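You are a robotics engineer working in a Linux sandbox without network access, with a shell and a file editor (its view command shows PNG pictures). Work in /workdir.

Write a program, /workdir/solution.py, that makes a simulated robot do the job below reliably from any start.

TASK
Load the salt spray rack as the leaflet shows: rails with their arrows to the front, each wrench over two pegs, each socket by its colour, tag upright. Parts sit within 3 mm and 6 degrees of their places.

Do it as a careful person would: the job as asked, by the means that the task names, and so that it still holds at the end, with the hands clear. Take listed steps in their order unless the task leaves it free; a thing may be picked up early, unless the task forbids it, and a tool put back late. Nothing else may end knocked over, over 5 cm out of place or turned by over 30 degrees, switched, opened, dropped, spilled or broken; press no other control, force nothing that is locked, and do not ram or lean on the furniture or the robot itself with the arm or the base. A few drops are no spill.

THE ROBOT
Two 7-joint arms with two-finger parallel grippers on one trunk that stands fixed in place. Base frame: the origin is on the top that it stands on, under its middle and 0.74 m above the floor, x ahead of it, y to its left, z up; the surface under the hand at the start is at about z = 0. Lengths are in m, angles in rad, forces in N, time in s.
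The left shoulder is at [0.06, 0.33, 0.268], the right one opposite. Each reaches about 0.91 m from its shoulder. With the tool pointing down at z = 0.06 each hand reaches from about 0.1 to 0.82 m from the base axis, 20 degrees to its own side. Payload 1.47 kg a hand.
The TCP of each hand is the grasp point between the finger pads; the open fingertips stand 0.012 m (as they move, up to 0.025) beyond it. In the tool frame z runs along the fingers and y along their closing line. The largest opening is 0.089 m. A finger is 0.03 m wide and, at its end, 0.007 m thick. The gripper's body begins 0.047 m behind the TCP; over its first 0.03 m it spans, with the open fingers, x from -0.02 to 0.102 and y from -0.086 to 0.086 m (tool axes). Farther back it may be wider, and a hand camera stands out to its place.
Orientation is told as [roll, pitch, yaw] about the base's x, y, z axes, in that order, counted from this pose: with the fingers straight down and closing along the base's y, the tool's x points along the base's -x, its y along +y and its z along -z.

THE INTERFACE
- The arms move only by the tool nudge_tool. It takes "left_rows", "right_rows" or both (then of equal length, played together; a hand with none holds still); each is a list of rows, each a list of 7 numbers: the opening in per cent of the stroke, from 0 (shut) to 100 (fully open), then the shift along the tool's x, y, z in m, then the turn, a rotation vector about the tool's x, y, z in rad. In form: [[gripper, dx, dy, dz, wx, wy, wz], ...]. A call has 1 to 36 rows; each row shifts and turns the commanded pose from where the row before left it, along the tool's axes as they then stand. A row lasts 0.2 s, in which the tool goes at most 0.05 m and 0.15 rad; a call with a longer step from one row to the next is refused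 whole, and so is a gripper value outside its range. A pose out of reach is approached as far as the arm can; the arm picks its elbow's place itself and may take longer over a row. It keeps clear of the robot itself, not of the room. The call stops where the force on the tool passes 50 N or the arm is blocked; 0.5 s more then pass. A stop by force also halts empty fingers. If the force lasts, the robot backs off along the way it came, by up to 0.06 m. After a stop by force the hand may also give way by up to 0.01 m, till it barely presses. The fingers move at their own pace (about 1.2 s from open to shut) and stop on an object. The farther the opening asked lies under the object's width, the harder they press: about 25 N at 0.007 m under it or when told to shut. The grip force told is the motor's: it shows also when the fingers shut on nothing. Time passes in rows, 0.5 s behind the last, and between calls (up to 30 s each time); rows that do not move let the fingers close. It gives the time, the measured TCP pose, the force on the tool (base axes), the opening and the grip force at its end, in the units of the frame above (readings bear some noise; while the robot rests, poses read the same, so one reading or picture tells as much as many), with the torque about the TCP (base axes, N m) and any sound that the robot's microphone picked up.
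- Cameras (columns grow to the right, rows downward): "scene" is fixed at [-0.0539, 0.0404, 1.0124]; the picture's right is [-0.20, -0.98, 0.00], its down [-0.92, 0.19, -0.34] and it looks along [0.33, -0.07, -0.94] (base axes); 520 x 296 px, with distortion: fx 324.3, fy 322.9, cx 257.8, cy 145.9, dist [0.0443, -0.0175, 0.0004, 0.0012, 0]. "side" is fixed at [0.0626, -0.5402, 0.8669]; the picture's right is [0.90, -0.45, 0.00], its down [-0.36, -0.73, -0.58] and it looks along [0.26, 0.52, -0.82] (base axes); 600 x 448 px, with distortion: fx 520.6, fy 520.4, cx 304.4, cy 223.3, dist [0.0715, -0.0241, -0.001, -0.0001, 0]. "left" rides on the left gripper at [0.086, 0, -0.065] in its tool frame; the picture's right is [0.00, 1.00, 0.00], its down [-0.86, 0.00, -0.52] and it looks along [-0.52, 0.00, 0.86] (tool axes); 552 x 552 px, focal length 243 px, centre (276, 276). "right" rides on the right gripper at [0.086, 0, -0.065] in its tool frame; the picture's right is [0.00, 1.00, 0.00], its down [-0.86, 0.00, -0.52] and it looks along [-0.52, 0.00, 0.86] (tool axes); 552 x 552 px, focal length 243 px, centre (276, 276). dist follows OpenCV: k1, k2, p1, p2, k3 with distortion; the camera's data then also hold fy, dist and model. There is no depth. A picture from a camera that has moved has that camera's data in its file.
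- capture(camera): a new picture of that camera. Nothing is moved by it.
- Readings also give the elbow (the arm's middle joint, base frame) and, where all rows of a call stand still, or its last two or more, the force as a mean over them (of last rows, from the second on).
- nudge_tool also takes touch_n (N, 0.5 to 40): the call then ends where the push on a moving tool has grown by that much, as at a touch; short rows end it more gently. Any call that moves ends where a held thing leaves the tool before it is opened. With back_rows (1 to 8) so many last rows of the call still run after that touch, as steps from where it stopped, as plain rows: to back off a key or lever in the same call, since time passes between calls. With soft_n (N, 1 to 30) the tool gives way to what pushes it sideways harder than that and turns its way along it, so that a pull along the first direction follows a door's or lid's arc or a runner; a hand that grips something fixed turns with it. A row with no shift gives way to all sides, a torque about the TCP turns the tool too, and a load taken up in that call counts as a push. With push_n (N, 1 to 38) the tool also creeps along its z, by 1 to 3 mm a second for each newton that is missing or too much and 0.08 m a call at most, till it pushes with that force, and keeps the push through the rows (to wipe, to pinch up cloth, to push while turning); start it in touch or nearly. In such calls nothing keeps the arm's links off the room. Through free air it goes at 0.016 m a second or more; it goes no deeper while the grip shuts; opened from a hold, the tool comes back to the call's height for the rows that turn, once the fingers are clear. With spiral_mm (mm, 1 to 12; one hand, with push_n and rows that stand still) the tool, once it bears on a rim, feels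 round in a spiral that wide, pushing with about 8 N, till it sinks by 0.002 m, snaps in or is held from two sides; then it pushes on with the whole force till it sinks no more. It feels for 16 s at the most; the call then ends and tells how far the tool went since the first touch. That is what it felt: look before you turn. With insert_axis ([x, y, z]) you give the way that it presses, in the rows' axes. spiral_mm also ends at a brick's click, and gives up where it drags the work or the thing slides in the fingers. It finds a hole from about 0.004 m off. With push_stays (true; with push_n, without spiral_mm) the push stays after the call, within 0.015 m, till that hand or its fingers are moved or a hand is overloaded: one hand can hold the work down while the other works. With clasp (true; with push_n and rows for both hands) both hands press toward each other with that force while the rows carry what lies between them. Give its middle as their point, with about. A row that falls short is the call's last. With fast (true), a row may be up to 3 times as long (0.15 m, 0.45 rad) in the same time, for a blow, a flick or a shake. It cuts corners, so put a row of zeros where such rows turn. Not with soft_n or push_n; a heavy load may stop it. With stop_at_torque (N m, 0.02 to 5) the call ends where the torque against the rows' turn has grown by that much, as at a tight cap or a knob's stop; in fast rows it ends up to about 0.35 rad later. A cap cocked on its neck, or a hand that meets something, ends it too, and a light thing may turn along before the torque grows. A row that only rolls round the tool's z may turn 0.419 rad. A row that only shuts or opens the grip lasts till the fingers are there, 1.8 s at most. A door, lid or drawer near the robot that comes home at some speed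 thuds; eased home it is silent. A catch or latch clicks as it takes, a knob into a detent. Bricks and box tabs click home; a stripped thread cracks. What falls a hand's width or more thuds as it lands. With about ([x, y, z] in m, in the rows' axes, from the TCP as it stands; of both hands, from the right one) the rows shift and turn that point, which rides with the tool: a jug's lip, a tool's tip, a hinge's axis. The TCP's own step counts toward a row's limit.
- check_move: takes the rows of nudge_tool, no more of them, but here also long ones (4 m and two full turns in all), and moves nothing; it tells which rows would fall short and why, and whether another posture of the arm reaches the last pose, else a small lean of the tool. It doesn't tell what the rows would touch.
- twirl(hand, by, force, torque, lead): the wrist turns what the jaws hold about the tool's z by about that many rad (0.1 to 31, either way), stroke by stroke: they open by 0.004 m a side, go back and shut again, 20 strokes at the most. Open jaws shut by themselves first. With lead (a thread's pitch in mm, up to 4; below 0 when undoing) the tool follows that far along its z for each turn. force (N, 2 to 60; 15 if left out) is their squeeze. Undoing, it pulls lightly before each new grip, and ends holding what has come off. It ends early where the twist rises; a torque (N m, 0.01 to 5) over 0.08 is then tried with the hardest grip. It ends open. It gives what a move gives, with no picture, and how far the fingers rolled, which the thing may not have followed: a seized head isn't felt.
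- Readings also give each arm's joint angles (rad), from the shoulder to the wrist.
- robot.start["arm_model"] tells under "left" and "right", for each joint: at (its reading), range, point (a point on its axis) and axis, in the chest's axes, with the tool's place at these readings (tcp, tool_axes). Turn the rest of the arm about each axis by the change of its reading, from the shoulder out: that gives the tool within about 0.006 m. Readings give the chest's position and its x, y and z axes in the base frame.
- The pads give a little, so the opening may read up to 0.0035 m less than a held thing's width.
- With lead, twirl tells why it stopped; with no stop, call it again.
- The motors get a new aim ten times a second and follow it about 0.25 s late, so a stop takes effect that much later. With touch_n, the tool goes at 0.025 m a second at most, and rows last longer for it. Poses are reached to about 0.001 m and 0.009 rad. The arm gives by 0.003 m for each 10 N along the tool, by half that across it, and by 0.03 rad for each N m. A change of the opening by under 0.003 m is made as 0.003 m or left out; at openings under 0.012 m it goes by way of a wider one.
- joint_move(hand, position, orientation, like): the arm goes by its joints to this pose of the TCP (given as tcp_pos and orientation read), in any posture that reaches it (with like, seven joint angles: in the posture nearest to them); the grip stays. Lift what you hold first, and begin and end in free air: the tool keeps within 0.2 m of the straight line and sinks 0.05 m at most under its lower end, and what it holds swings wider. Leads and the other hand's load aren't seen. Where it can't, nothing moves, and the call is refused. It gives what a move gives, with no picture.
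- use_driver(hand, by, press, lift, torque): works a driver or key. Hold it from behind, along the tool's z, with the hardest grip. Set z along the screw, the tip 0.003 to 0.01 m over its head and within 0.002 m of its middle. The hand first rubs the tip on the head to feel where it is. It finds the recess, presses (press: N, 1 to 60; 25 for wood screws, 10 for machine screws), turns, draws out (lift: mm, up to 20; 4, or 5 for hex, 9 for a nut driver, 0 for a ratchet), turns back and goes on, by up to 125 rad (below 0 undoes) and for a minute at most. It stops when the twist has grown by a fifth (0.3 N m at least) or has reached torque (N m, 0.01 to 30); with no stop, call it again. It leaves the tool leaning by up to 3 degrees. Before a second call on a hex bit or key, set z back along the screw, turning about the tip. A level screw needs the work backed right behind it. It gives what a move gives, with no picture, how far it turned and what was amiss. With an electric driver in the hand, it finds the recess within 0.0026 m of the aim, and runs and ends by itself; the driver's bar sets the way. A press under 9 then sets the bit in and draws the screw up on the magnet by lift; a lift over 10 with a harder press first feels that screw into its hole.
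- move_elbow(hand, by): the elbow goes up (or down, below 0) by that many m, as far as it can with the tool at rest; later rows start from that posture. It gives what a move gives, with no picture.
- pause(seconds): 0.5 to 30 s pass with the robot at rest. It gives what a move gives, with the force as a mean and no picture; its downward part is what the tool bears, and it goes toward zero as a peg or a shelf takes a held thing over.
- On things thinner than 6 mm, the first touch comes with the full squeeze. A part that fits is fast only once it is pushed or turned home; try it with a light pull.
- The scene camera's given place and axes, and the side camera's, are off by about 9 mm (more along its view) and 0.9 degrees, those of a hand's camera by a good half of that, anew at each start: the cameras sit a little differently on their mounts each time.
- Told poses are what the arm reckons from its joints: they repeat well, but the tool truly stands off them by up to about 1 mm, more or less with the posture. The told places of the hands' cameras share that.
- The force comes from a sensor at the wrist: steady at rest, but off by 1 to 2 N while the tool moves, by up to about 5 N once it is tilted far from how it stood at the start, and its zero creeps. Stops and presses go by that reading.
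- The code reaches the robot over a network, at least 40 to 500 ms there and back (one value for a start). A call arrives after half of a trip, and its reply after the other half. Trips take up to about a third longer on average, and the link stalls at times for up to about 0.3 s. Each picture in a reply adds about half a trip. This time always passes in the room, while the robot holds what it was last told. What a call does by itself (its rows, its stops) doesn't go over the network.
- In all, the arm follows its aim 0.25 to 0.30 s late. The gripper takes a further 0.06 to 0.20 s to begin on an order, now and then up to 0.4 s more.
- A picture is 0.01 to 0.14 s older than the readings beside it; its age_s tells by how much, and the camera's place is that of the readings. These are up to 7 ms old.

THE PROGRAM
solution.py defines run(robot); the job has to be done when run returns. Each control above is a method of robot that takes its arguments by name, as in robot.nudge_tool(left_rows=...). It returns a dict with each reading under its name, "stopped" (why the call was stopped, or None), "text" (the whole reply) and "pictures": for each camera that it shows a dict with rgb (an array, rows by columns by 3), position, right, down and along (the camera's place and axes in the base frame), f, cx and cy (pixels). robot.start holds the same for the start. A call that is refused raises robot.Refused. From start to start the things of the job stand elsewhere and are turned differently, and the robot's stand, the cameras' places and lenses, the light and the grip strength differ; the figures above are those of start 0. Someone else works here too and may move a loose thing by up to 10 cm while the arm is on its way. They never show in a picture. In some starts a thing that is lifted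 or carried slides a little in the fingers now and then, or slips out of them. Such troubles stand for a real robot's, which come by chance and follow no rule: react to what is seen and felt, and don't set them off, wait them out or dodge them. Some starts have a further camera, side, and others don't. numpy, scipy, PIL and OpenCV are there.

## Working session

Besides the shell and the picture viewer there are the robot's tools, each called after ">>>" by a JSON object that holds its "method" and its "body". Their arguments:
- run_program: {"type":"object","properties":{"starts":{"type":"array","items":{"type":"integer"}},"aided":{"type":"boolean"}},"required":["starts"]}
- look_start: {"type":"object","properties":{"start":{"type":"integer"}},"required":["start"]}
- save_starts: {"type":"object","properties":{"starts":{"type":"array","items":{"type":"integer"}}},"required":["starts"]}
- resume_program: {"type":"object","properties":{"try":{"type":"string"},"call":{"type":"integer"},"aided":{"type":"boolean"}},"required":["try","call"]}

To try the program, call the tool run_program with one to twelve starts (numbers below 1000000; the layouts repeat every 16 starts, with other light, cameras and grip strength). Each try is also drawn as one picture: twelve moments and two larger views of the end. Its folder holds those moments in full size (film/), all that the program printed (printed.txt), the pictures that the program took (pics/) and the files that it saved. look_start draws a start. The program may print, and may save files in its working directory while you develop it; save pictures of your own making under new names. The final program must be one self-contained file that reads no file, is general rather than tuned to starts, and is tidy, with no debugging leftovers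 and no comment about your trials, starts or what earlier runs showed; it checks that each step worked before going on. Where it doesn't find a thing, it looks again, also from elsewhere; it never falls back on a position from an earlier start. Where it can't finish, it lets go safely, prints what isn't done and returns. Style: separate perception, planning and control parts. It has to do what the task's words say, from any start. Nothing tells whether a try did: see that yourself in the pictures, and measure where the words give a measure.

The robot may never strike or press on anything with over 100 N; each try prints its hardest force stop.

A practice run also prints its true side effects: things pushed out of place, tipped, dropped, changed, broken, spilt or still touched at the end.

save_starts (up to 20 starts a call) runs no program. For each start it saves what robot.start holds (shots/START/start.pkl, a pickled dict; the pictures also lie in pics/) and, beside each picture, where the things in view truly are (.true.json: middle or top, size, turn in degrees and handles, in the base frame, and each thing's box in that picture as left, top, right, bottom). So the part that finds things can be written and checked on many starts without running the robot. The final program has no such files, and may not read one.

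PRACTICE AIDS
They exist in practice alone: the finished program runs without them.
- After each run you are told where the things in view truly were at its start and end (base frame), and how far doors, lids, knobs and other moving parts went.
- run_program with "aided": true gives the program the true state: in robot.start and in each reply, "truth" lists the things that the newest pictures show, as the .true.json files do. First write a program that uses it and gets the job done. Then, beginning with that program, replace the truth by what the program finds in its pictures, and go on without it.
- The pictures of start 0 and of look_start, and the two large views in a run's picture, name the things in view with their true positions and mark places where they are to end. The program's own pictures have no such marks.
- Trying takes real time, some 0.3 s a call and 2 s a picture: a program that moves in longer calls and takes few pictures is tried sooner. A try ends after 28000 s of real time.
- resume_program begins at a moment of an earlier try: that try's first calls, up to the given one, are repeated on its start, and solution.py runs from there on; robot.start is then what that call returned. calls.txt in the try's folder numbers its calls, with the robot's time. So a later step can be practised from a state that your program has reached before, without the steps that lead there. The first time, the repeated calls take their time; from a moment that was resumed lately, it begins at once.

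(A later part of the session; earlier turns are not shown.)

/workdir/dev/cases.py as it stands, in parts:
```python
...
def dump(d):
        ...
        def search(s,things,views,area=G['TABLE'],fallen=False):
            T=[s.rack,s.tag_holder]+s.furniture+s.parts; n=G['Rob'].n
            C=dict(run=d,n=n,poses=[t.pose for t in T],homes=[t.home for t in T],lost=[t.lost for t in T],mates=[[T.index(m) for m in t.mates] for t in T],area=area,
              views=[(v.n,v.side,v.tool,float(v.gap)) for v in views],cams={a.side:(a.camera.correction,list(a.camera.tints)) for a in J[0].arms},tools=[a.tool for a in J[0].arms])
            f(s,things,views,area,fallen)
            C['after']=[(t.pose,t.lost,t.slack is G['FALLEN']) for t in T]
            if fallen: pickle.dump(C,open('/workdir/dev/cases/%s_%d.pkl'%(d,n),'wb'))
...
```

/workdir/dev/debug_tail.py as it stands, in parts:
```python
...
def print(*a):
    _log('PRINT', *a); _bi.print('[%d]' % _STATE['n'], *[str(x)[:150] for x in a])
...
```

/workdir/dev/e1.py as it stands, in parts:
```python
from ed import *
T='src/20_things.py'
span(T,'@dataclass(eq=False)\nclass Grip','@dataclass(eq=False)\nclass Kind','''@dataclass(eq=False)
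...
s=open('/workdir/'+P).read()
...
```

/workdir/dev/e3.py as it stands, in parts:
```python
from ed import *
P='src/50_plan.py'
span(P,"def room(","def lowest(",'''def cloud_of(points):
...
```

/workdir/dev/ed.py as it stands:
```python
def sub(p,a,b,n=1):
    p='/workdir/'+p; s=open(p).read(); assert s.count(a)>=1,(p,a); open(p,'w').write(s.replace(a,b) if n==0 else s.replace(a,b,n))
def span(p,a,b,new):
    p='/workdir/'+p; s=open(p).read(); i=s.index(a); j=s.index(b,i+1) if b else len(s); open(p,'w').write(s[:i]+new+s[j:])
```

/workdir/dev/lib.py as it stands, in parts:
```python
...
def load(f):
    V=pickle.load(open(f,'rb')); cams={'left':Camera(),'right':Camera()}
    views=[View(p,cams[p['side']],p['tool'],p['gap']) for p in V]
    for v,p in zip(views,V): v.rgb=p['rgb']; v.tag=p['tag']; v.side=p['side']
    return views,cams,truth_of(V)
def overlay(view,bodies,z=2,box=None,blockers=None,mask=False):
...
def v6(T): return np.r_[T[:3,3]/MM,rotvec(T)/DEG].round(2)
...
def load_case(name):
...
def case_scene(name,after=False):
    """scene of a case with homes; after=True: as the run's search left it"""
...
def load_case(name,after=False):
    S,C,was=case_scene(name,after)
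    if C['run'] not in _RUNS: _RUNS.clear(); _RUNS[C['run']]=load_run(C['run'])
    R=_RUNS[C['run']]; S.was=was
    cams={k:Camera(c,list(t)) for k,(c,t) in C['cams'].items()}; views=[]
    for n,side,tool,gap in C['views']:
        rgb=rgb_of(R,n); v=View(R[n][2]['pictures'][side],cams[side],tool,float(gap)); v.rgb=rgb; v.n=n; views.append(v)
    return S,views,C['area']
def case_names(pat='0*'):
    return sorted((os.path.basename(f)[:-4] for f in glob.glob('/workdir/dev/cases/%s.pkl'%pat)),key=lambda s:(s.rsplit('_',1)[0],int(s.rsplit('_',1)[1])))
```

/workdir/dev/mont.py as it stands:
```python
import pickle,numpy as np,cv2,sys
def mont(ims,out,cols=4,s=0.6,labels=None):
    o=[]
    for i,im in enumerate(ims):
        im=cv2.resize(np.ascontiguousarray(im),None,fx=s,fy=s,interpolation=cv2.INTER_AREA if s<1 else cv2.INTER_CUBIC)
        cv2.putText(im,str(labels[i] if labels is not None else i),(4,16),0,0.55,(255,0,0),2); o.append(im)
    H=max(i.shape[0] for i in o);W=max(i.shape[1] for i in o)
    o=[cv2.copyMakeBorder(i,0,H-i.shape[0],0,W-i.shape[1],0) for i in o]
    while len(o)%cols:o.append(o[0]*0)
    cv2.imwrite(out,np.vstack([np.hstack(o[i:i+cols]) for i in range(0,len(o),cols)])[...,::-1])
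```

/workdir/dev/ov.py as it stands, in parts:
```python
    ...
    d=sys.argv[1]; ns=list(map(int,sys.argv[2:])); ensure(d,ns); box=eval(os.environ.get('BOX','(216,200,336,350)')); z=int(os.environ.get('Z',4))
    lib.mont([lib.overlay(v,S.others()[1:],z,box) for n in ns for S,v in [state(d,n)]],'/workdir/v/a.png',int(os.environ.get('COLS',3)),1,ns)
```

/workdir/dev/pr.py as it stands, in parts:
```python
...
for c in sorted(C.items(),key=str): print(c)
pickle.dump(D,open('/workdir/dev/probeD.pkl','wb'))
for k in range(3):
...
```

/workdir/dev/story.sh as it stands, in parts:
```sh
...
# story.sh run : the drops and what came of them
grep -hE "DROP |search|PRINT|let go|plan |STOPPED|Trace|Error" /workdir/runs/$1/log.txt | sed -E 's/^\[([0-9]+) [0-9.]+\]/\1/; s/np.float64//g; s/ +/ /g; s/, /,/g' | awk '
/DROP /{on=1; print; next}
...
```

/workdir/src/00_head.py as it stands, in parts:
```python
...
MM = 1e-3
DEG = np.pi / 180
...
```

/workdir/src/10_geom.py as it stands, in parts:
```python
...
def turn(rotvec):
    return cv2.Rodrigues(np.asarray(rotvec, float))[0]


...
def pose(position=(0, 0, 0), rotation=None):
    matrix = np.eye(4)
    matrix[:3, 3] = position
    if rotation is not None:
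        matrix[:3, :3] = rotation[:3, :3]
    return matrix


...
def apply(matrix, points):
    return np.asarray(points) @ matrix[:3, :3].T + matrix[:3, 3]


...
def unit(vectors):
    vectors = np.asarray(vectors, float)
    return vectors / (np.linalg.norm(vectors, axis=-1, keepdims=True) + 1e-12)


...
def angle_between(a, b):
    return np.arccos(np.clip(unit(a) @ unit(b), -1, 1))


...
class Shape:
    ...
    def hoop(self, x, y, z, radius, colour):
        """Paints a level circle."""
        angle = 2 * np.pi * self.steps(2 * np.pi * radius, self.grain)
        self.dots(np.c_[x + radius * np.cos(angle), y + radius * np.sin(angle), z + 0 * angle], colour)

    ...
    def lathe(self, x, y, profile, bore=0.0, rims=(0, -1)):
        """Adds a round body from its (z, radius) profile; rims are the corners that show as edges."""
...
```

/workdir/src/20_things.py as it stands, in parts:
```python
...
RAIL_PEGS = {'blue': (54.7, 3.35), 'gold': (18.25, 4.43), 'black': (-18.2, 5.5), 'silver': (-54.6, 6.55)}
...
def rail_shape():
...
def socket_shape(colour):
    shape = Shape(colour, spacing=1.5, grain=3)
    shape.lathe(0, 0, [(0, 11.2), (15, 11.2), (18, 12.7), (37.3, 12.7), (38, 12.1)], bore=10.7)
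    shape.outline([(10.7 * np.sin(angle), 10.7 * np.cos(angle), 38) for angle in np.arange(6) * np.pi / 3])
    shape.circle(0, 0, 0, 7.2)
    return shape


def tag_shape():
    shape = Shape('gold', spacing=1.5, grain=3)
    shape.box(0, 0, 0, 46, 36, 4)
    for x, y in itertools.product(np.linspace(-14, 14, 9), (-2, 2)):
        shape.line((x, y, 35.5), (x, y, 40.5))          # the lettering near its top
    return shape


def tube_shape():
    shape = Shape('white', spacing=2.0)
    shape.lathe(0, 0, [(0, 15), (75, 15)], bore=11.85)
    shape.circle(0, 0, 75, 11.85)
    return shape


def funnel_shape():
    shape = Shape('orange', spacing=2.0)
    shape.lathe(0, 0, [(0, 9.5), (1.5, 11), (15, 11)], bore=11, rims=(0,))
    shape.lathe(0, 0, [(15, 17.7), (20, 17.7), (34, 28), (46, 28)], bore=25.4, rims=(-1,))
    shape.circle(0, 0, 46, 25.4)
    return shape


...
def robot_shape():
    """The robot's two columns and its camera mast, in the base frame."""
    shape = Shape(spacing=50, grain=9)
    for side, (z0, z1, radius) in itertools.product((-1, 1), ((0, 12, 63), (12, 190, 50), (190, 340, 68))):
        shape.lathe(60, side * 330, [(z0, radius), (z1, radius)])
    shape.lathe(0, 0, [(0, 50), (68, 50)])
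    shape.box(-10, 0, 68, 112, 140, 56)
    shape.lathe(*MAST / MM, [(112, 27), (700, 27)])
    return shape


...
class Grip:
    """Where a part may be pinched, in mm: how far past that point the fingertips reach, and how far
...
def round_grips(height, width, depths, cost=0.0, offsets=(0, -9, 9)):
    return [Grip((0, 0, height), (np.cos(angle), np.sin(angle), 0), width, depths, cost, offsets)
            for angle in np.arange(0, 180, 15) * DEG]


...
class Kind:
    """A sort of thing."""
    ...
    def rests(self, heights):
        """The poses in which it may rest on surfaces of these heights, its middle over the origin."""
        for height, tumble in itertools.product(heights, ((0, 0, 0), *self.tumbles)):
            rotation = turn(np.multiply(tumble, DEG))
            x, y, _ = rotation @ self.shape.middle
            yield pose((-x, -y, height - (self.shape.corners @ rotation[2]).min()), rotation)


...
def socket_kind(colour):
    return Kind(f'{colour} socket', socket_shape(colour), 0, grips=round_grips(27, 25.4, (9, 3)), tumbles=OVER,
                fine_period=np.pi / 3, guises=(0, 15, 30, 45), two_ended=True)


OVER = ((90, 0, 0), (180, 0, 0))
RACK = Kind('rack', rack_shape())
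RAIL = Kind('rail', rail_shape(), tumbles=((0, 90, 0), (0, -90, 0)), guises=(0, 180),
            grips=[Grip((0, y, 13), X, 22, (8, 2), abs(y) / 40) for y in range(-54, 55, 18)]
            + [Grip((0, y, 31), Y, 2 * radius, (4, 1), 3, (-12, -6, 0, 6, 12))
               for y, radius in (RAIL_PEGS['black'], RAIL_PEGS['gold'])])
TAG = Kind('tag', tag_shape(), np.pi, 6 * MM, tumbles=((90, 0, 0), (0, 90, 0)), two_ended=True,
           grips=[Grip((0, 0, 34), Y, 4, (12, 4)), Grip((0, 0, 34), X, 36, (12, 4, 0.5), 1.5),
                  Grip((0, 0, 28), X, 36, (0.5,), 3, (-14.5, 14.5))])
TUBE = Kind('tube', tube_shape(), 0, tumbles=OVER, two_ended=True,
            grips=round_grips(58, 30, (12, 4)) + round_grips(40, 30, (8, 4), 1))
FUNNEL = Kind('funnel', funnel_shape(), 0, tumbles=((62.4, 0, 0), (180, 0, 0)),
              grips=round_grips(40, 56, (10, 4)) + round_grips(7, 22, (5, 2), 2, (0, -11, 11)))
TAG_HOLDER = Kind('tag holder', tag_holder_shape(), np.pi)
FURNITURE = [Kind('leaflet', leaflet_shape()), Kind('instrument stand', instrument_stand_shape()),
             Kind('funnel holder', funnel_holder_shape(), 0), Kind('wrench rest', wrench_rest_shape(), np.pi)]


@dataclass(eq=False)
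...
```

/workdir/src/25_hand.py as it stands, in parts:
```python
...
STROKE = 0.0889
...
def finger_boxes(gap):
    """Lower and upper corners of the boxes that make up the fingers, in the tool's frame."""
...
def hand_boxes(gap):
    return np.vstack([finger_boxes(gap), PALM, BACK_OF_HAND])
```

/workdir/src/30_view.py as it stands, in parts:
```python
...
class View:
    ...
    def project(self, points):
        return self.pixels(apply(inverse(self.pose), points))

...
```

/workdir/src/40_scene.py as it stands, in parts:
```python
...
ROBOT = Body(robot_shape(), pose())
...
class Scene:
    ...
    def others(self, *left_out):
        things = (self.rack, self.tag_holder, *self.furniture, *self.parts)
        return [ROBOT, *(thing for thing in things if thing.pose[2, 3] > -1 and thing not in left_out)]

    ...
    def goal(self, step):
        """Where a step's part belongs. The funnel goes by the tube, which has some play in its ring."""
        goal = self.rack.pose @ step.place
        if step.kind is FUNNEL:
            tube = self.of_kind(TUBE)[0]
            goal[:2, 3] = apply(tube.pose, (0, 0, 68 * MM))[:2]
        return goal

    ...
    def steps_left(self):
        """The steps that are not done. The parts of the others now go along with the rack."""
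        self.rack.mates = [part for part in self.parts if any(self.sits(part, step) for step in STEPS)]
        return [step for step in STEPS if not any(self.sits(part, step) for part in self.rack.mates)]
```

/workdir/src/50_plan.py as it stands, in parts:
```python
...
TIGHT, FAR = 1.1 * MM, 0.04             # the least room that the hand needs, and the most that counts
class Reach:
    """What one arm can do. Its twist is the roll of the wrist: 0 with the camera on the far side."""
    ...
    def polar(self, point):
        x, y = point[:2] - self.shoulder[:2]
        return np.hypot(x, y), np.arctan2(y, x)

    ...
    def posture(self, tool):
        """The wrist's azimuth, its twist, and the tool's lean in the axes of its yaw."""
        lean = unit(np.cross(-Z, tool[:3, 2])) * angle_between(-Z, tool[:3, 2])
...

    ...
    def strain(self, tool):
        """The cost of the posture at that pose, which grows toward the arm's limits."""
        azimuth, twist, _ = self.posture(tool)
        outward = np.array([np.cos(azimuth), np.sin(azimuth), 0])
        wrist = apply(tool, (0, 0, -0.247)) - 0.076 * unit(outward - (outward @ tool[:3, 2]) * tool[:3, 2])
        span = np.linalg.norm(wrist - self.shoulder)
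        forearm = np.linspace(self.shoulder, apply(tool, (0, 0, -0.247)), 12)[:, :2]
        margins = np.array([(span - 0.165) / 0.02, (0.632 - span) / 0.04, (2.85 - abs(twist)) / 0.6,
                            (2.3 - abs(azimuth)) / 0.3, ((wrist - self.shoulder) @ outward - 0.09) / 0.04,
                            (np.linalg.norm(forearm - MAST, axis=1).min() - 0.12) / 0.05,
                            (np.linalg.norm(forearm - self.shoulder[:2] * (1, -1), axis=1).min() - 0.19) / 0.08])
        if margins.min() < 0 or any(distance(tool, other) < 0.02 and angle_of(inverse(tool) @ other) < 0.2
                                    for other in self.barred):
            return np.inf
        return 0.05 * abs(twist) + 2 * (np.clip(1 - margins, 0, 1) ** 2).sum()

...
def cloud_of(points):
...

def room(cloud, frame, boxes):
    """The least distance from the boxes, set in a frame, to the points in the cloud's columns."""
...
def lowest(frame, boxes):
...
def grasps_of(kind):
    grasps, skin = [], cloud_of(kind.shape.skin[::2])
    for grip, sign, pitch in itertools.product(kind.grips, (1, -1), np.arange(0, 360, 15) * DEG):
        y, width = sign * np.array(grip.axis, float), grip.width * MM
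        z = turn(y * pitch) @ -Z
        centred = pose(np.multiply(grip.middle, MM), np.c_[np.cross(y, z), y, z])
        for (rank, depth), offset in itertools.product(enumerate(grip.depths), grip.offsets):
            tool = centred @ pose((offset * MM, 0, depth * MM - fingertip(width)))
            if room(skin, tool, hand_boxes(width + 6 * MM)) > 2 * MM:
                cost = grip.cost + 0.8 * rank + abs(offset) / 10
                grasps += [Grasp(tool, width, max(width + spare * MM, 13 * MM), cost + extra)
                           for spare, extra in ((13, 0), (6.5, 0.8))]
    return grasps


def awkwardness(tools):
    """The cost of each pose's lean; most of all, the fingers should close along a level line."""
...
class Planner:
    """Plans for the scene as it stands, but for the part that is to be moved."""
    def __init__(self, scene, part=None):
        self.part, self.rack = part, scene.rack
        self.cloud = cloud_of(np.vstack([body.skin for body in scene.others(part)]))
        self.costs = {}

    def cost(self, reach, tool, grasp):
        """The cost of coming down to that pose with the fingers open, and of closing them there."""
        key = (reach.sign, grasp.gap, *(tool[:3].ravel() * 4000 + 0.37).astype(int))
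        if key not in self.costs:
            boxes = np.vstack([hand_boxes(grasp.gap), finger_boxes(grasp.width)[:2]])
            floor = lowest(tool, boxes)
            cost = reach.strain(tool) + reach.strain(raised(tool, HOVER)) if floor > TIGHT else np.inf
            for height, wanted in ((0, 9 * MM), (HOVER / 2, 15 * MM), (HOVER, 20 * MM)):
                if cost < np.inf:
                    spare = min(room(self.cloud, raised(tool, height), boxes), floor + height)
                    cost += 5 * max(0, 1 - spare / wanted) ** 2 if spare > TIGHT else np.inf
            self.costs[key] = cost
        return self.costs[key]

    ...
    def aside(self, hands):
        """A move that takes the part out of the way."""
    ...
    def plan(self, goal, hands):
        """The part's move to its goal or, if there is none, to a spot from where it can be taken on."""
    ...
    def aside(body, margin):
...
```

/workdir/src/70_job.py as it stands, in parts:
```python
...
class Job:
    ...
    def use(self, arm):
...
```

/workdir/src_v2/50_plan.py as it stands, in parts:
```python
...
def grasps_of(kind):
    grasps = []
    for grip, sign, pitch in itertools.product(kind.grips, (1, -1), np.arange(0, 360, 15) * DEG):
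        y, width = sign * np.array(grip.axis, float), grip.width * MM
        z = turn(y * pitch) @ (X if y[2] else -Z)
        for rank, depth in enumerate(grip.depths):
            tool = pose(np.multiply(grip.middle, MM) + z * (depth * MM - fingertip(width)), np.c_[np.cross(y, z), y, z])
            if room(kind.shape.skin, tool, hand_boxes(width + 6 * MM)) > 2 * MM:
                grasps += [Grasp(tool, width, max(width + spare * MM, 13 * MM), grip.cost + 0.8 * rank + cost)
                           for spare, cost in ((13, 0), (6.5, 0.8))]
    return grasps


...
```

```bash
cd /workdir && cat > dev/pr2.py <<'E'
from lib import *
from scipy.optimize import least_squares
D=[d for d in pickle.load(open('probeD.pkl','rb')) if 'body' in d[1] and d[0]!=1 and d[3]>2]
reach=Reach('left')
B=hand_boxes(STROKE)
def pts(b): return np.array(list(itertools.product(*[np.linspace(lo,hi,7) for lo,hi in zip(*b)])))
P=[pts(b) for b in B]
import matplotlib; matplotlib.use('Agg'); import matplotlib.pyplot as plt
fig,ax=plt.subplots(1,3,figsize=(15,6))
for j,k in enumerate((0,2)):
  for d in D:
    if d[0]!=k: continue
    c=np.array([0.06,0.33 if k==0 else -0.33]); W=apply(d[2],np.vstack(P)); r=np.linalg.norm(W[:,:2]-c,axis=1)
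    zs=np.arange(0,0.36,0.02); prof=[r[np.abs(W[:,2]-z)<0.012].min(initial=np.inf) for z in zs]
    ax[j].plot(np.array(prof)/MM,zs/MM,lw=0.3,c='b' if np.isfinite(reach.strain(d[2])) else 'r')
  ax[j].set_xlim(30,200); ax[j].grid()
for d in D:
    if d[0]==0: ax[2].scatter(reach.posture(d[2])[1],reach.polar(d[2][:3,3])[0]/MM,c=[angle_between(d[2][:3,2],-Z)/DEG],vmin=0,vmax=60,s=8)
plt.tight_layout(); plt.savefig('/workdir/v/a.png',dpi=70)
E
cd dev; OMP_NUM_THREADS=1 python3 pr2.py
```

```text
Traceback (most recent call last):
  File "/workdir/dev/pr2.py", line 8, in <module>
    import matplotlib; matplotlib.use('Agg'); import matplotlib.pyplot as plt
    ^^^^^^^^^^^^^^^^^
ModuleNotFoundError: No module named 'matplotlib'
```

View /workdir/v/a.png

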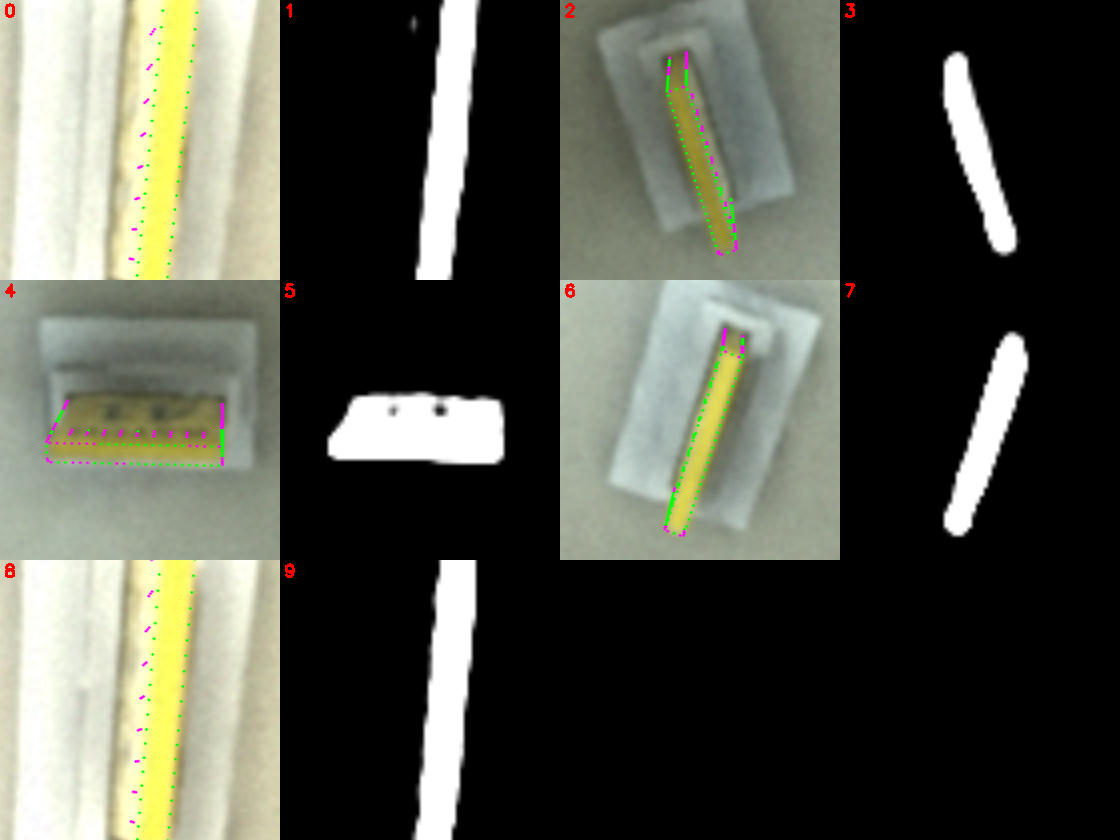

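```bash
cd /workdir && cat > dev/pr2.py <<'E'
from lib import *
D=[d for d in pickle.load(open('probeD.pkl','rb')) if 'body' in d[1] and d[0]!=1 and d[3]>2]
reach=Reach('left')
B=hand_boxes(STROKE)
def pts(b): return np.array(list(itertools.product(*[np.linspace(lo,hi,7) for lo,hi in zip(*b)])))
P=[pts(b) for b in B]
zs=np.arange(0,0.36,0.03)
for k in (0,2):
  prof=[]
  for d in D:
    if d[0]!=k: continue
    c=np.array([0.06,0.33 if k==0 else -0.33]); W=apply(d[2],np.vstack(P)); r=np.linalg.norm(W[:,:2]-c,axis=1)
    prof.append([r[np.abs(W[:,2]-z)<0.016].min(initial=1) for z in zs])
  prof=np.array(prof)/MM; print(k,zs); print(np.percentile(prof,[0,3,10,30],axis=0).round())
print('upright tool: twist, radius')
print(sorted((round(reach.posture(d[2])[1],1),round(reach.polar(d[2][:3,3])[0]/MM)) for d in D if d[0]==0 and angle_between(d[2][:3,2],-Z)<0.01).__repr__().replace('np.float64',''))
E
cd dev; OMP_NUM_THREADS=1 python3 pr2.py
```

```text
0 [0.   0.03 0.06 0.09 0.12 0.15 0.18 0.21 0.24 0.27 0.3  0.33]
[[ 47.  47.  47.  44.  45.  50.  65.  85.  98. 106. 110. 113.]
 [ 79.  67.  61.  54.  55.  62.  79.  98. 103. 111. 115. 118.]
 [ 87.  72.  70.  59.  60.  68.  94. 110. 117. 118. 122. 126.]
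 [114.  81.  79.  74.  74.  86. 111. 125. 136. 143. 154. 176.]]
2 [0.   0.03 0.06 0.09 0.12 0.15 0.18 0.21 0.24 0.27 0.3  0.33]
[[  76.   65.   57.   50.   51.   49.   59.   82.   86.   95.  100.  115.]
 [  79.   66.   60.   52.   52.   50.   62.   97.  106.  114.  118.  127.]
 [  81.   70.   66.   56.   53.   57.   70.  104.  116.  128.  142.  158.]
 [  98.   77.   76.   66.   62.   67.   92.  129.  138.  149.  161. 1000.]]
upright tool: twist, radius
[((-2.6), 183), ((-2.5), 183), ((-2.3), 181), ((-2.1), 183), ((-2.0), 182), ((-1.8), 183), ((-1.8), 188), ((-1.7), 183), ((-1.5), 181), ((-1.4), 192), ((-1.2), 181), ((-0.9), 182), ((-0.6), 182), ((-0.6), 183), ((-0.5), 182), ((-0.5), 183), ((-0.2), 183), ((-0.1), 183), ((-0.0), 182), ((0.1), 183), ((0.3), 181), ((0.3), 183), ((0.3), 183), ((0.4), 183), ((0.5), 183), ((0.6), 182), ((0.7), 182), ((0.9), 182), ((1.0), 182), ((1.2), 182), ((1.2), 183), ((1.3), 182), ((1.5), 183), ((1.5), 183), ((1.7), 183), ((1.8), 183), ((1.8), 183), ((1.9), 192), ((2.0), 183), ((2.1), 192), ((2.2), 192), ((2.3), 192), ((2.3), 195), ((2.4), 192), ((2.5), 195), ((2.5), 196), ((2.6), 204), ((2.6), 209)]
```

```bash
cd /workdir && cat > dev/pr3.py <<'E'
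from lib import *
import re
from scipy.optimize import differential_evolution
out,model=pickle.load(open('/workdir/runs/017_start0/probe.pkl','rb'))
reach=Reach('left'); B=hand_boxes(STROKE)
def pts(b): return np.array(list(itertools.product(*[np.linspace(lo,hi,6) for lo,hi in zip(*b)])))
P=np.vstack([pts(b) for b in B]); F=[]
for k,nw,path,r in out:
    m=re.search(r'short: row ([\d, ]+) \(row (\d+): ([^;]+);',r)
    if not m or k==1 or 'other' in m[3] or int(m[2])<=nw+2: continue
    first=int(m[2]); c=np.array([0.06,0.33 if k==0 else -0.33])
    for i in range(max(nw+2,first-7),min(len(path),first+6)):
        T=path[i]; W=apply(T,P); r_=np.linalg.norm(W[:,:2]-c,axis=1)
        az=reach.posture(T)[0]; o=np.array([np.cos(az),np.sin(az),0]); fl=apply(T,(0,0,-0.247)); w=fl-0.076*unit(o-(o@T[:3,2])*T[:3,2]); sh=np.r_[c,0.268]
        F.append([k,i+1<first,r_[W[:,2]<0.165].min(),np.hypot(r_,np.maximum(np.abs(W[:,2]-0.268)-0.04,0)).min(),np.linalg.norm(w-sh),np.linalg.norm(fl-sh),(w-sh)@o,np.linalg.norm((fl-sh)[:2]),np.isfinite(reach.strain(T)) and room(cloud_of(ROBOT.skin),T,B)>TIGHT,angle_between(T[:3,2],-Z)])
F=np.array(F,float); pickle.dump(F,open('probeF.pkl','wb'))
for k in (0,2):
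    G=F[F[:,0]==k]; ok=G[:,1]>0
    print(k,len(G),ok.mean(),'now: false ok',(G[~ok,8]>0).mean(),'false no',(G[ok,8]==0).mean())
    for cols in ([2,3],[2,3,4],[2,3,5],[2,3,6],[2,3,4,5,6,7]):
        def pred(p): return (G[:,cols]>p).all(1)
        f=lambda p:2*(pred(p)&~ok).mean()+(~pred(p)&ok).mean()
        p=differential_evolution(f,[(0,0.25)]*len(cols),seed=0,tol=1e-4,popsize=30).x
        print('  ',cols,(p/MM).round(),'false ok %.3f false no %.3f'%(pred(p)[~ok].mean(),1-pred(p)[ok].mean()))
E
cd dev; OMP_NUM_THREADS=1 python3 pr3.py
```

```text
0 5710 0.46637478108581437 now: false ok 0.15818838201509683 false no 0.4532482162974089
   [2, 3] [ 73. 118.] false ok 0.040 false no 0.163
   [2, 3, 4] [ 73.  96. 101.] false ok 0.040 false no 0.111
   [2, 3, 5] [ 73.  57. 175.] false ok 0.041 false no 0.110
   [2, 3, 6] [ 73.  41. 100.] false ok 0.041 false no 0.110
   [2, 3, 4, 5, 6, 7] [ 73.  78.  40. 157.  99. 175.] false ok 0.041 false no 0.110
2 709 0.46544428772919605 now: false ok 0.2717678100263852 false no 0.09090909090909091
   [2, 3] [71. 55.] false ok 0.032 false no 0.252
   [2, 3, 4] [71. 74. 73.] false ok 0.032 false no 0.252
   [2, 3, 5] [65. 83. 28.] false ok 0.082 false no 0.133
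   [2, 3, 6] [ 15. 142.   0.] false ok 0.000 false no 0.973
   [2, 3, 4, 5, 6, 7] [206.  89. 203. 150. 239. 239.] false ok 0.000 false no 1.000
```

```bash
cd /workdir && cp -r src src_v3 && cd dev && python3 - <<'E'
from ed import *
sub('src/20_things.py','''    shape.lathe(0, 0, [(0, 50), (68, 50)])
''','''    for side, z in itertools.product((-1, 1), range(0, 340, 9)):    # the robot keeps its hands this far off
        shape.hoop(60, side * 330, z, 71 if z < 190 else 88, None)
    shape.lathe(0, 0, [(0, 50), (68, 50)])
''')
sub('src/20_things.py','''    return Kind(f'{colour} socket', socket_shape(colour), 0, grips=round_grips(27, 25.4, (9, 3)), tumbles=OVER,
                fine_period=np.pi / 3, guises=(0, 15, 30, 45), two_ended=True)''','''    grips = round_grips(27, 25.4, (9, 3)) + [Grip((0, 0, 19), Z, 38, (8, 2), 2, (0, -9, 9))]
    return Kind(f'{colour} socket', socket_shape(colour), 0, grips=grips, tumbles=OVER,
                fine_period=np.pi / 3, guises=(0, 15, 30, 45), two_ended=True)''')
span('src/20_things.py',"RAIL = Kind(","TAG_HOLDER =",'''RAIL = Kind('rail', rail_shape(), tumbles=((0, 90, 0), (0, -90, 0)), guises=(0, 180),
            grips=[Grip((0, y, 13), X, 22, (8, 2), abs(y) / 40) for y in range(-54, 55, 18)]
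            + [Grip((0, y, 18), Z, 36, (7,), 2 + abs(y) / 40) for y, _ in RAIL_PEGS.values()]
            + [Grip((0, y, 32), Y, 2 * radius, (4, 3, 2), 3, range(-12, 13, 2))
               for y, radius in (RAIL_PEGS['black'], RAIL_PEGS['gold'])])
TAG = Kind('tag', tag_shape(), np.pi, 6 * MM, tumbles=((90, 0, 0), (0, 90, 0)), two_ended=True,
           grips=[Grip((0, 0, 34), Y, 4, (12, 4)), Grip((0, 0, 23), Y, 4, (1, -9), 1.5, (0, -12, 12)),
                  Grip((0, 0, 34), X, 36, (12, 4, 0.5), 1.5), Grip((0, 0, 12), X, 36, (4, 0.5), 3),
                  Grip((0, 0, 23), Z, 46, (4, 0.5), 3, (0, -12, 12))]
           + [Grip((0, 0, z), X, 36, (0.5,), 3, (-14.5, 14.5)) for z in (28, 38)])
TUBE = Kind('tube', tube_shape(), 0, tumbles=OVER, two_ended=True,
            grips=round_grips(58, 30, (12, 4)) + round_grips(40, 30, (8, 4), 1) + round_grips(17, 30, (4,), 2)
            + [Grip((0, 0, 37.5), Z, 75, (8, 2), 2, (0, -9, 9))])
FUNNEL = Kind('funnel', funnel_shape(), 0, tumbles=((62.4, 0, 0), (180, 0, 0)),
              grips=round_grips(40, 56, (10, 4)) + round_grips(7, 22, (5, 2), 2, (0, -11, 11)))
''')
sub('src/50_plan.py',"z = turn(y * pitch) @ -Z","z = turn(y * pitch) @ (X if y[2] else -Z)")
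sub('src/50_plan.py',"(span - 0.165) / 0.02,","(span - 0.115) / 0.07,")
sub('src/50_plan.py',"((wrist - self.shoulder) @ outward - 0.09) / 0.04","((wrist - self.shoulder) @ outward - 0.103) / 0.03")
sub('src/50_plan.py',"return 0.05 * abs(twist) + 2 *","return 0.05 * abs(twist) + 4 * (span < 0.165) + 2 *")
sub('src/50_plan.py','''        self.costs = {}
''','''        self.floor = min(0, apply(part.pose, part.shape.corners)[:, 2].min()) if part else 0
        self.costs = {}
''')
sub('src/50_plan.py',"floor = lowest(tool, boxes)\n","floor = lowest(tool, boxes) - self.floor\n")
E
cat > p2.py <<'E'
"""p2.py [cases]: plan for each part that a case's search found"""
from lib import *
names=[n if n[0]=='0' else '016_start'+n for n in sys.argv[1:]] or case_names('01[6-9]*')
for name in names:
    S,C,was=case_scene(name,True); left=S.steps_left()
    hands=[(Reach(s),t,0) for s,t in zip(('left','right'),C['tools'])]
    for p in was:
        if p.lost or p in S.rack.mates or p not in S.parts: continue
        step=next((s for s in left if s.kind is p.kind),None); t=time.time()
        m=Planner(S,p).plan(S.goal(step),hands)
        print(name[4:],p.kind.name,(p.middle/MM).round().astype(int),'z',p.pose[:3,2].round(1),'%.0fs'%(time.time()-t),'NONE' if m is None else '%s %d %.1f w%.0f lean %.0f/%.0f'%('final' if m.final else 'RELAY',m.reach.sign,m.cost,m.grasp.width/MM,*(angle_between(x[:3,2],-Z)/DEG for x in (m.pick,m.place))),flush=True)
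E
OMP_NUM_THREADS=1 python3 p2.py 36_569 36_613 36_639 36_736 40_393 40_498 41_376 41_496 41_543 42_58 42_102 42_311 45_301 45_492 45_541
```

```text
start36_569 tag [535 242   2] z [ 0.7  0.7 -0. ] 0s final 1 14.3 w36 lean 45/45
start36_613 tag [535 241   2] z [ 0.7  0.7 -0. ] 0s final 1 14.4 w36 lean 45/45
start36_639 tube [ 79 195  15] z [-0.5  0.9  0. ] 6s RELAY 1 10.8 w30 lean 30/30
start36_736 gold wrench [317 -59  45] z [-0.1 -0.   1. ] 0s final -1 2.3 w10 lean 4/0
start36_736 tag [355 -47  37] z [-1.  -0.1 -0.1] 0s NONE
start40_393 blue socket [390 -17  25] z [-0.6 -0.8 -0. ] 2s NONE
start40_498 tube [104 225  15] z [0.8 0.6 0. ] 6s RELAY 1 12.5 w75 lean 30/30
start41_376 tag [346 298   6] z [-1.  -0.1 -0. ] 0s NONE
start41_496 funnel [184 334  18] z [-0.3  0.8  0.5] 5s RELAY -1 14.2 w56 lean 60/59
start41_543 funnel [173 328  18] z [-0.5  0.7  0.5] 5s RELAY 1 16.0 w56 lean 31/31
start42_58 rail [394 264  11] z [-0.2 -1.   0. ] 0s NONE
start42_102 black socket [211 358  12] z [-0.5  0.9  0. ] 0s final 1 22.8 w25 lean 44/45
start42_311 black socket [210 358  11] z [-0.5  0.9 -0. ] 3s RELAY 1 14.2 w38 lean 30/30
start45_301 silver socket [219  66  12] z [-0.1 -1.   0. ] 0s final -1 9.7 w25 lean 44/45
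start45_301 blue socket [216  23  19] z [-0. -0.  1.] 0s final 1 0.6 w25 lean 0/0
start45_492 tag [425 209  30] z [ 0.3 -0.9 -0.3] 0s final -1 11.7 w4 lean 50/60
start45_541 tube [-31 151  15] z [-0.8 -0.6  0. ] 0s final 1 15.0 w30 lean 45/45
```

```bash
cd /workdir/dev && cat > cv.py <<'E'
"""cv.py case... : first views of the cases around the found part"""
from lib import *
ims=[]
for n in sys.argv[1:]:
    name=n if n[0]=='0' else '016_start'+n
    S,views,area=load_case(name,True); ps=[p for p in S.was if not p.lost and p in S.parts]; p=ps[-1]
    vs=sorted(views,key=lambda v:np.linalg.norm(v.project(p.middle)-276))[:2]
    for v in vs:
        c=np.clip(v.project(p.middle),90,462).astype(int); ims.append(overlay(v,[p],2,(c[0]-80,c[1]-70,c[0]+80,c[1]+70),S.others(p)))
mont(ims,'/workdir/v/a.png',4,1)
E
OMP_NUM_THREADS=1 python3 cv.py 40_393 41_376 42_58 41_496
```

```text
(no output)
```

View /workdir/v/a.png

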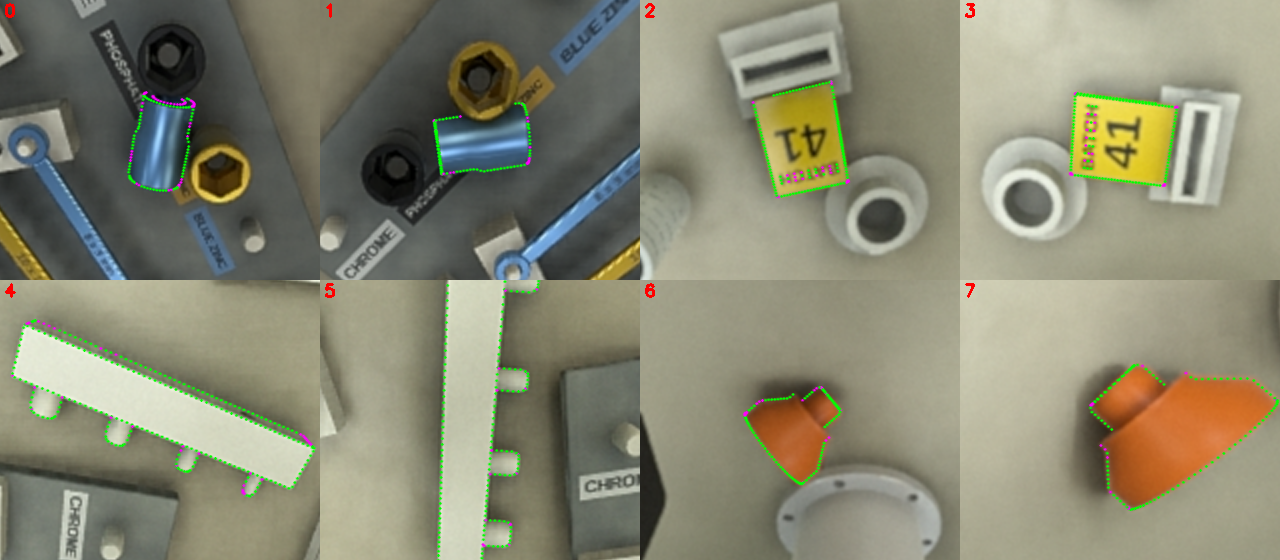

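```bash
cd /workdir/dev && cat > q.py <<'E'
from lib import *
S,C,was=case_scene('016_start42_58',True); p=was[0]; left=S.steps_left(); hands=[(Reach(s),t,0) for s,t in zip(('left','right'),C['tools'])]
P=Planner(S,p); m=P.aside(hands); print('aside',m and (m.cost,m.grasp.width))
G=grasps_of(RAIL); print(len(G))
rest=list(RAIL.rests([0]))[1]
for g in G:
    if g.width<0.012 and g.gap>g.width+0.01:
        a=rest@g.tool; up=g.tool
        if np.isfinite(awkwardness(a)+awkwardness(up)): print(v6(g.tool),round(lowest(a,hand_boxes(g.gap))/MM,1),round(lowest(a,finger_boxes(g.width))/MM,1),round(angle_between(a[:3,2],-Z)/DEG))
E
OMP_NUM_THREADS=1 python3 q.py | head -30
```

```text
Traceback (most recent call last):
  File "/workdir/dev/q.py", line 3, in <module>
    P=Planner(S,p); m=P.aside(hands); print('aside',m and (m.cost,m.grasp.width))
                      ~~~~~~~^^^^^^^
  File "/workdir/src/50_plan.py", line 197, in aside
    return self.set_down([(stop, angle_between(stop[:3, 2], Z)) for stop in self.stops()], hands)
           ~~~~~~~~~~~~~^^^^^^^^^^^^^^^^^^^^^^^^^^^^^^^^^^^^^^^^^^^^^^^^^^^^^^^^^^^^^^^^^^^^^^^^^
  File "/workdir/src/50_plan.py", line 191, in set_down
    if move := self.best_move(self.part.pose, stops, hands):
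               ~~~~~~~~~~~~~~^^^^^^^^^^^^^^^^^^^^^^^^^^^^^^
  File "/workdir/src/50_plan.py", line 157, in best_move
    bounds = ((awkwardness(start @ tools) + [grasp.cost for grasp in grasps])[:, None]
                           ~~~~~~^~~~~~~
ValueError: matmul: Input operand 1 has a mismatch in its core dimension 0, with gufunc signature (n?,k),(k,m?)->(n?,m?) (size 0 is different from 4)
```

```bash
cd /workdir/dev && sed -i 's/p=was\[0\]/p=[w for w in was if w.kind is RAIL][0]; print([w.kind.name for w in was],S.rack.lost)/' q.py; OMP_NUM_THREADS=1 python3 q.py | head -30
```

```text
['tag holder', 'rail'] False
aside None
3218
[-12.09 -18.2   52.84   0.   120.     0.  ] -6.0 -6.0 30
[-13.09 -18.2   51.1    0.   120.     0.  ] -5.0 -5.0 30
[-12.96 -18.2   53.34   0.   120.     0.  ] -5.1 -5.1 30
[-13.96 -18.2   51.6    0.   120.     0.  ] -4.1 -4.1 30
[-14.96 -18.2   49.87   0.   120.     0.  ] -3.1 -3.1 30
[-13.82 -18.2   53.84   0.   120.     0.  ] -4.3 -4.2 30
[-14.82 -18.2   52.1    0.   120.     0.  ] -3.3 -3.2 30
[-15.82 -18.2   50.37   0.   120.     0.  ] -2.3 -2.2 30
[ -6.29 -18.2   55.26   0.   135.     0.  ] -10.9 -10.9 45
[ -7.7  -18.2   53.84   0.   135.     0.  ] -9.5 -9.5 45
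[ -9.11 -18.2   52.43   0.   135.     0.  ] -8.1 -8.1 45
[ -6.99 -18.2   55.96   0.   135.     0.  ] -10.2 -10.2 45
[ -8.41 -18.2   54.55   0.   135.     0.  ] -8.8 -8.8 45
[ -9.82 -18.2   53.13   0.   135.     0.  ] -7.4 -7.4 45
[-11.23 -18.2   51.72   0.   135.     0.  ] -6.0 -6.0 45
[-12.65 -18.2   50.31   0.   135.     0.  ] -4.6 -4.6 45
[ -7.7  -18.2   56.67   0.   135.     0.  ] -9.5 -9.5 45
[ -9.11 -18.2   55.26   0.   135.     0.  ] -8.1 -8.1 45
[-10.53 -18.2   53.84   0.   135.     0.  ] -6.7 -6.7 45
[-11.94 -18.2   52.43   0.   135.     0.  ] -5.3 -5.3 45
[-13.36 -18.2   51.01   0.   135.     0.  ] -3.9 -3.8 45
[ -0.05 -18.2   56.09   0.   150.     0.  ] -14.4 -14.4 60
[ -1.78 -18.2   55.09   0.   150.     0.  ] -12.7 -12.7 60
[ -3.52 -18.2   54.09   0.   150.     0.  ] -10.9 -10.9 60
[ -5.25 -18.2   53.09   0.   150.     0.  ] -9.2 -9.2 60
[ -0.55 -18.2   56.96   0.   150.     0.  ] -13.9 -13.9 60
[ -2.28 -18.2   55.96   0.   150.     0.  ] -12.2 -12.2 60
```

```bash
cd /workdir && sed -n '/^\[496 /,/^\[560 /p' runs/016_start41/log.txt | grep -vE "straighten" | cut -c1-200 | head -24; echo;  sed -n '/^\[502 /,/^\[535 /p' runs/016_start42/log.txt | grep -vE "straighten" | cut -c1-200 | head -24
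```

```text
[496 1012.6] search [('funnel', ([184, 334, 18], [-0.26, 0.84, 0.47], 'F', np.float64(0.72)))]
[496 1012.6] plan funnel 1 final cost 13.67 gap 62 lean 25/60 tw -1.3/1.3 [0.191, 0.344, 0.041]
[497 1012.6] CHECK left hand would fall short: row 7 (row 7: the arm would meet the robot's body; short by 0.041 m and 0.0 rad; another posture of the arm reaches the last pose)
[500 1024.7] CHECK left hand would fall short: row 7 (row 7: the arm would meet the robot's body; short by 0.043 m and 0.0 rad; another posture of the arm reaches the last pose)
[501 1024.7] CHECK left hand would fall short: row 12, 13, 14 (row 12: the arm would meet the robot's body; short by 0.043 m and 0.0 rad; no clear posture reaches the last pose from here; it does with
[501 1024.7] plan funnel 1 final cost 13.84 gap 62 lean 25/60 tw 1.8/-0.1 [0.191, 0.344, 0.041]
[505 1036.4]    match funnel 0.89 3 [ 0.31 -1.25  0.5   0.98  0.33 -0.06]
[505 1036.4] plan funnel 1 final cost 13.36 gap 62 lean 25/60 tw 1.9/-0.1 [0.191, 0.342, 0.042]
[507 1040.4]    match funnel 0.90 3 [ 0.06  0.42  0.49  0.05  0.07 -0.1 ]
[508 1042.5]    path left STOP err [-0.01 -0.66  6.66 -0.2   0.19  0.13] gap 62.8
[508 1042.5] PRINT the left hand was stopped: stopped in row 7 (left hand): the force on 
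[509 1044.7] plan funnel 1 final cost 13.17 gap 62 lean 25/60 tw 1.9/-0.1 [0.191, 0.343, 0.042]
[512 1048.5]    match funnel 0.12 3 [-1.61 -0.79 -0.01  0.29 -1.35  2.51]
[512 1048.5]    match funnel 0.14 5 [-1.65 -0.23 -0.15 11.72 -4.77 14.63]
[518 1061.8] search [('funnel', 'LOST')]
[535 1100.5] search [('funnel', 'LOST')]
[535 1100.5] PRINT the funnel was not found
[543 1138.4] search [('funnel', ([173, 328, 18], [-0.54, 0.71, 0.46], 'R', np.float64(0.68)))]
[543 1138.4] plan funnel 1 RELAY cost 7.46 gap 69 lean 42/43 tw -0.4/0.2 [0.171, 0.331, 0.038]
[544 1138.4] CHECK left hand would fall short: row 13, 14, 15 (row 13: the arm would meet the robot's body; short by 0.008 m and 0.122 rad; another posture of the arm reaches the last pose)
[547 1155.8] CHECK left hand would fall short: row 13, 14, 15 (row 13: the arm would meet the robot's body; short by 0.012 m and 0.105 rad; another posture of the arm reaches the last pose)
[548 1155.8] CHECK left hand would fall short: row 24, 25, 26, 27, 28 (row 24: the arm would meet the robot's body; short by 0.012 m and 0.105 rad; no clear posture reaches the last pose from here)
[548 1155.8] plan funnel -1 RELAY cost 8.58 gap 69 lean 42/43 tw -2.1/2.0 [0.171, 0.331, 0.038]
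[550 1170.8] CHECK right hand would fall short: row 17, 18 (row 17: the arm would meet the robot's body; short by 0.059 m and 0.017 rad; another posture of the arm reaches the last pose)

[502 1030.8] search [('funnel', ([160, 498, 20], [0.13, 0.87, 0.47], 'R', np.float64(0.72)))]
[502 1030.8] plan funnel 1 final cost 2.26 gap 69 lean 32/30 tw 0.2/0.1 [0.163, 0.519, 0.038]
[503 1036.2]    path left  err [-135.02   89.31 -164.      0.16   -0.2    25.04] gap 88.8
[507 1044.7]    match funnel 0.91 3 [-0.48 -0.03 -0.38  0.07 -0.01 -0.59]
[507 1044.7] plan funnel 1 final cost 2.05 gap 69 lean 32/30 tw 0.2/0.1 [0.163, 0.519, 0.037]
[509 1048.3]    match funnel 0.90 3 [ 0.2  -0.18  0.05  0.03 -0.   -0.23]
[511 1052.4]    path left  err [-0.41  0.7   0.17 -0.18  0.12  0.08] gap 68.8
[513 1054.3]    match funnel 0.77 2 [ 0.06 -0.32  0.04  0.01 -0.    0.39]
[513 1054.3] picked funnel gap 55.7 [ -20.54    0.07   46.95 -110.61  110.57  -29.51]
[516 1063.4]    path left  err [-1.82 -0.92 -2.65  0.37 -0.26 -0.18] gap 55.7
[517 1063.4]    hold True [ 0.01  0.64  0.   -0.   -0.   -0.03] 0.67
[517 1063.4]    match rack 0.39 3 [ 0.01 -0.46 -0.35  0.02 -0.04  0.52]
[517 1063.4]    match rack 0.38 5 [ 0.03 -0.41 -0.43  0.03 -0.04  0.53]
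[519 1067.5]    hold True [ 0.93 -0.26 -0.27 -0.   -0.15 -0.01] 0.81
[519 1067.5]    match rack 0.23 3 [-0.41  0.48 -0.27  0.06  0.04 -0.69]
[519 1067.5]    match rack 0.23 5 [-0.42  0.48 -0.26  0.06  0.04 -0.69]
[519 1067.5] PRINT the rack is no longer where it was
[523 1083.6]    path left STOP err [-0.02  2.03 39.9  -0.04  0.06  0.04] gap 54.7
[523 1083.6]    lower left 35.9
[533 1103.8] search [('rack', ([292, 89, 16], [-0.0, -0.0, 1.0], 'R', np.float64(0.66))), ('funnel', ([158, 498, 19], [0.14, 0.87, 0.47], 'R', np.float64(0.6)))]
[533 1103.8] plan funnel 1 final cost 2.39 gap 69 lean 32/30 tw 0.2/0.1 [0.162, 0.519, 0.037]
[536 1122.4]    match funnel 0.91 3 [-1.21  1.06 -0.74 -0.13  0.01  1.92]
[536 1122.4] plan funnel 1 final cost 2.07 gap 69 lean 32/30 tw 0.2/0.1 [0.16, 0.52, 0.036]
[538 1125.8]    match funnel 0.90 3 [ 0.04 -0.09  0.29  0.03 -0.   -0.23]
```

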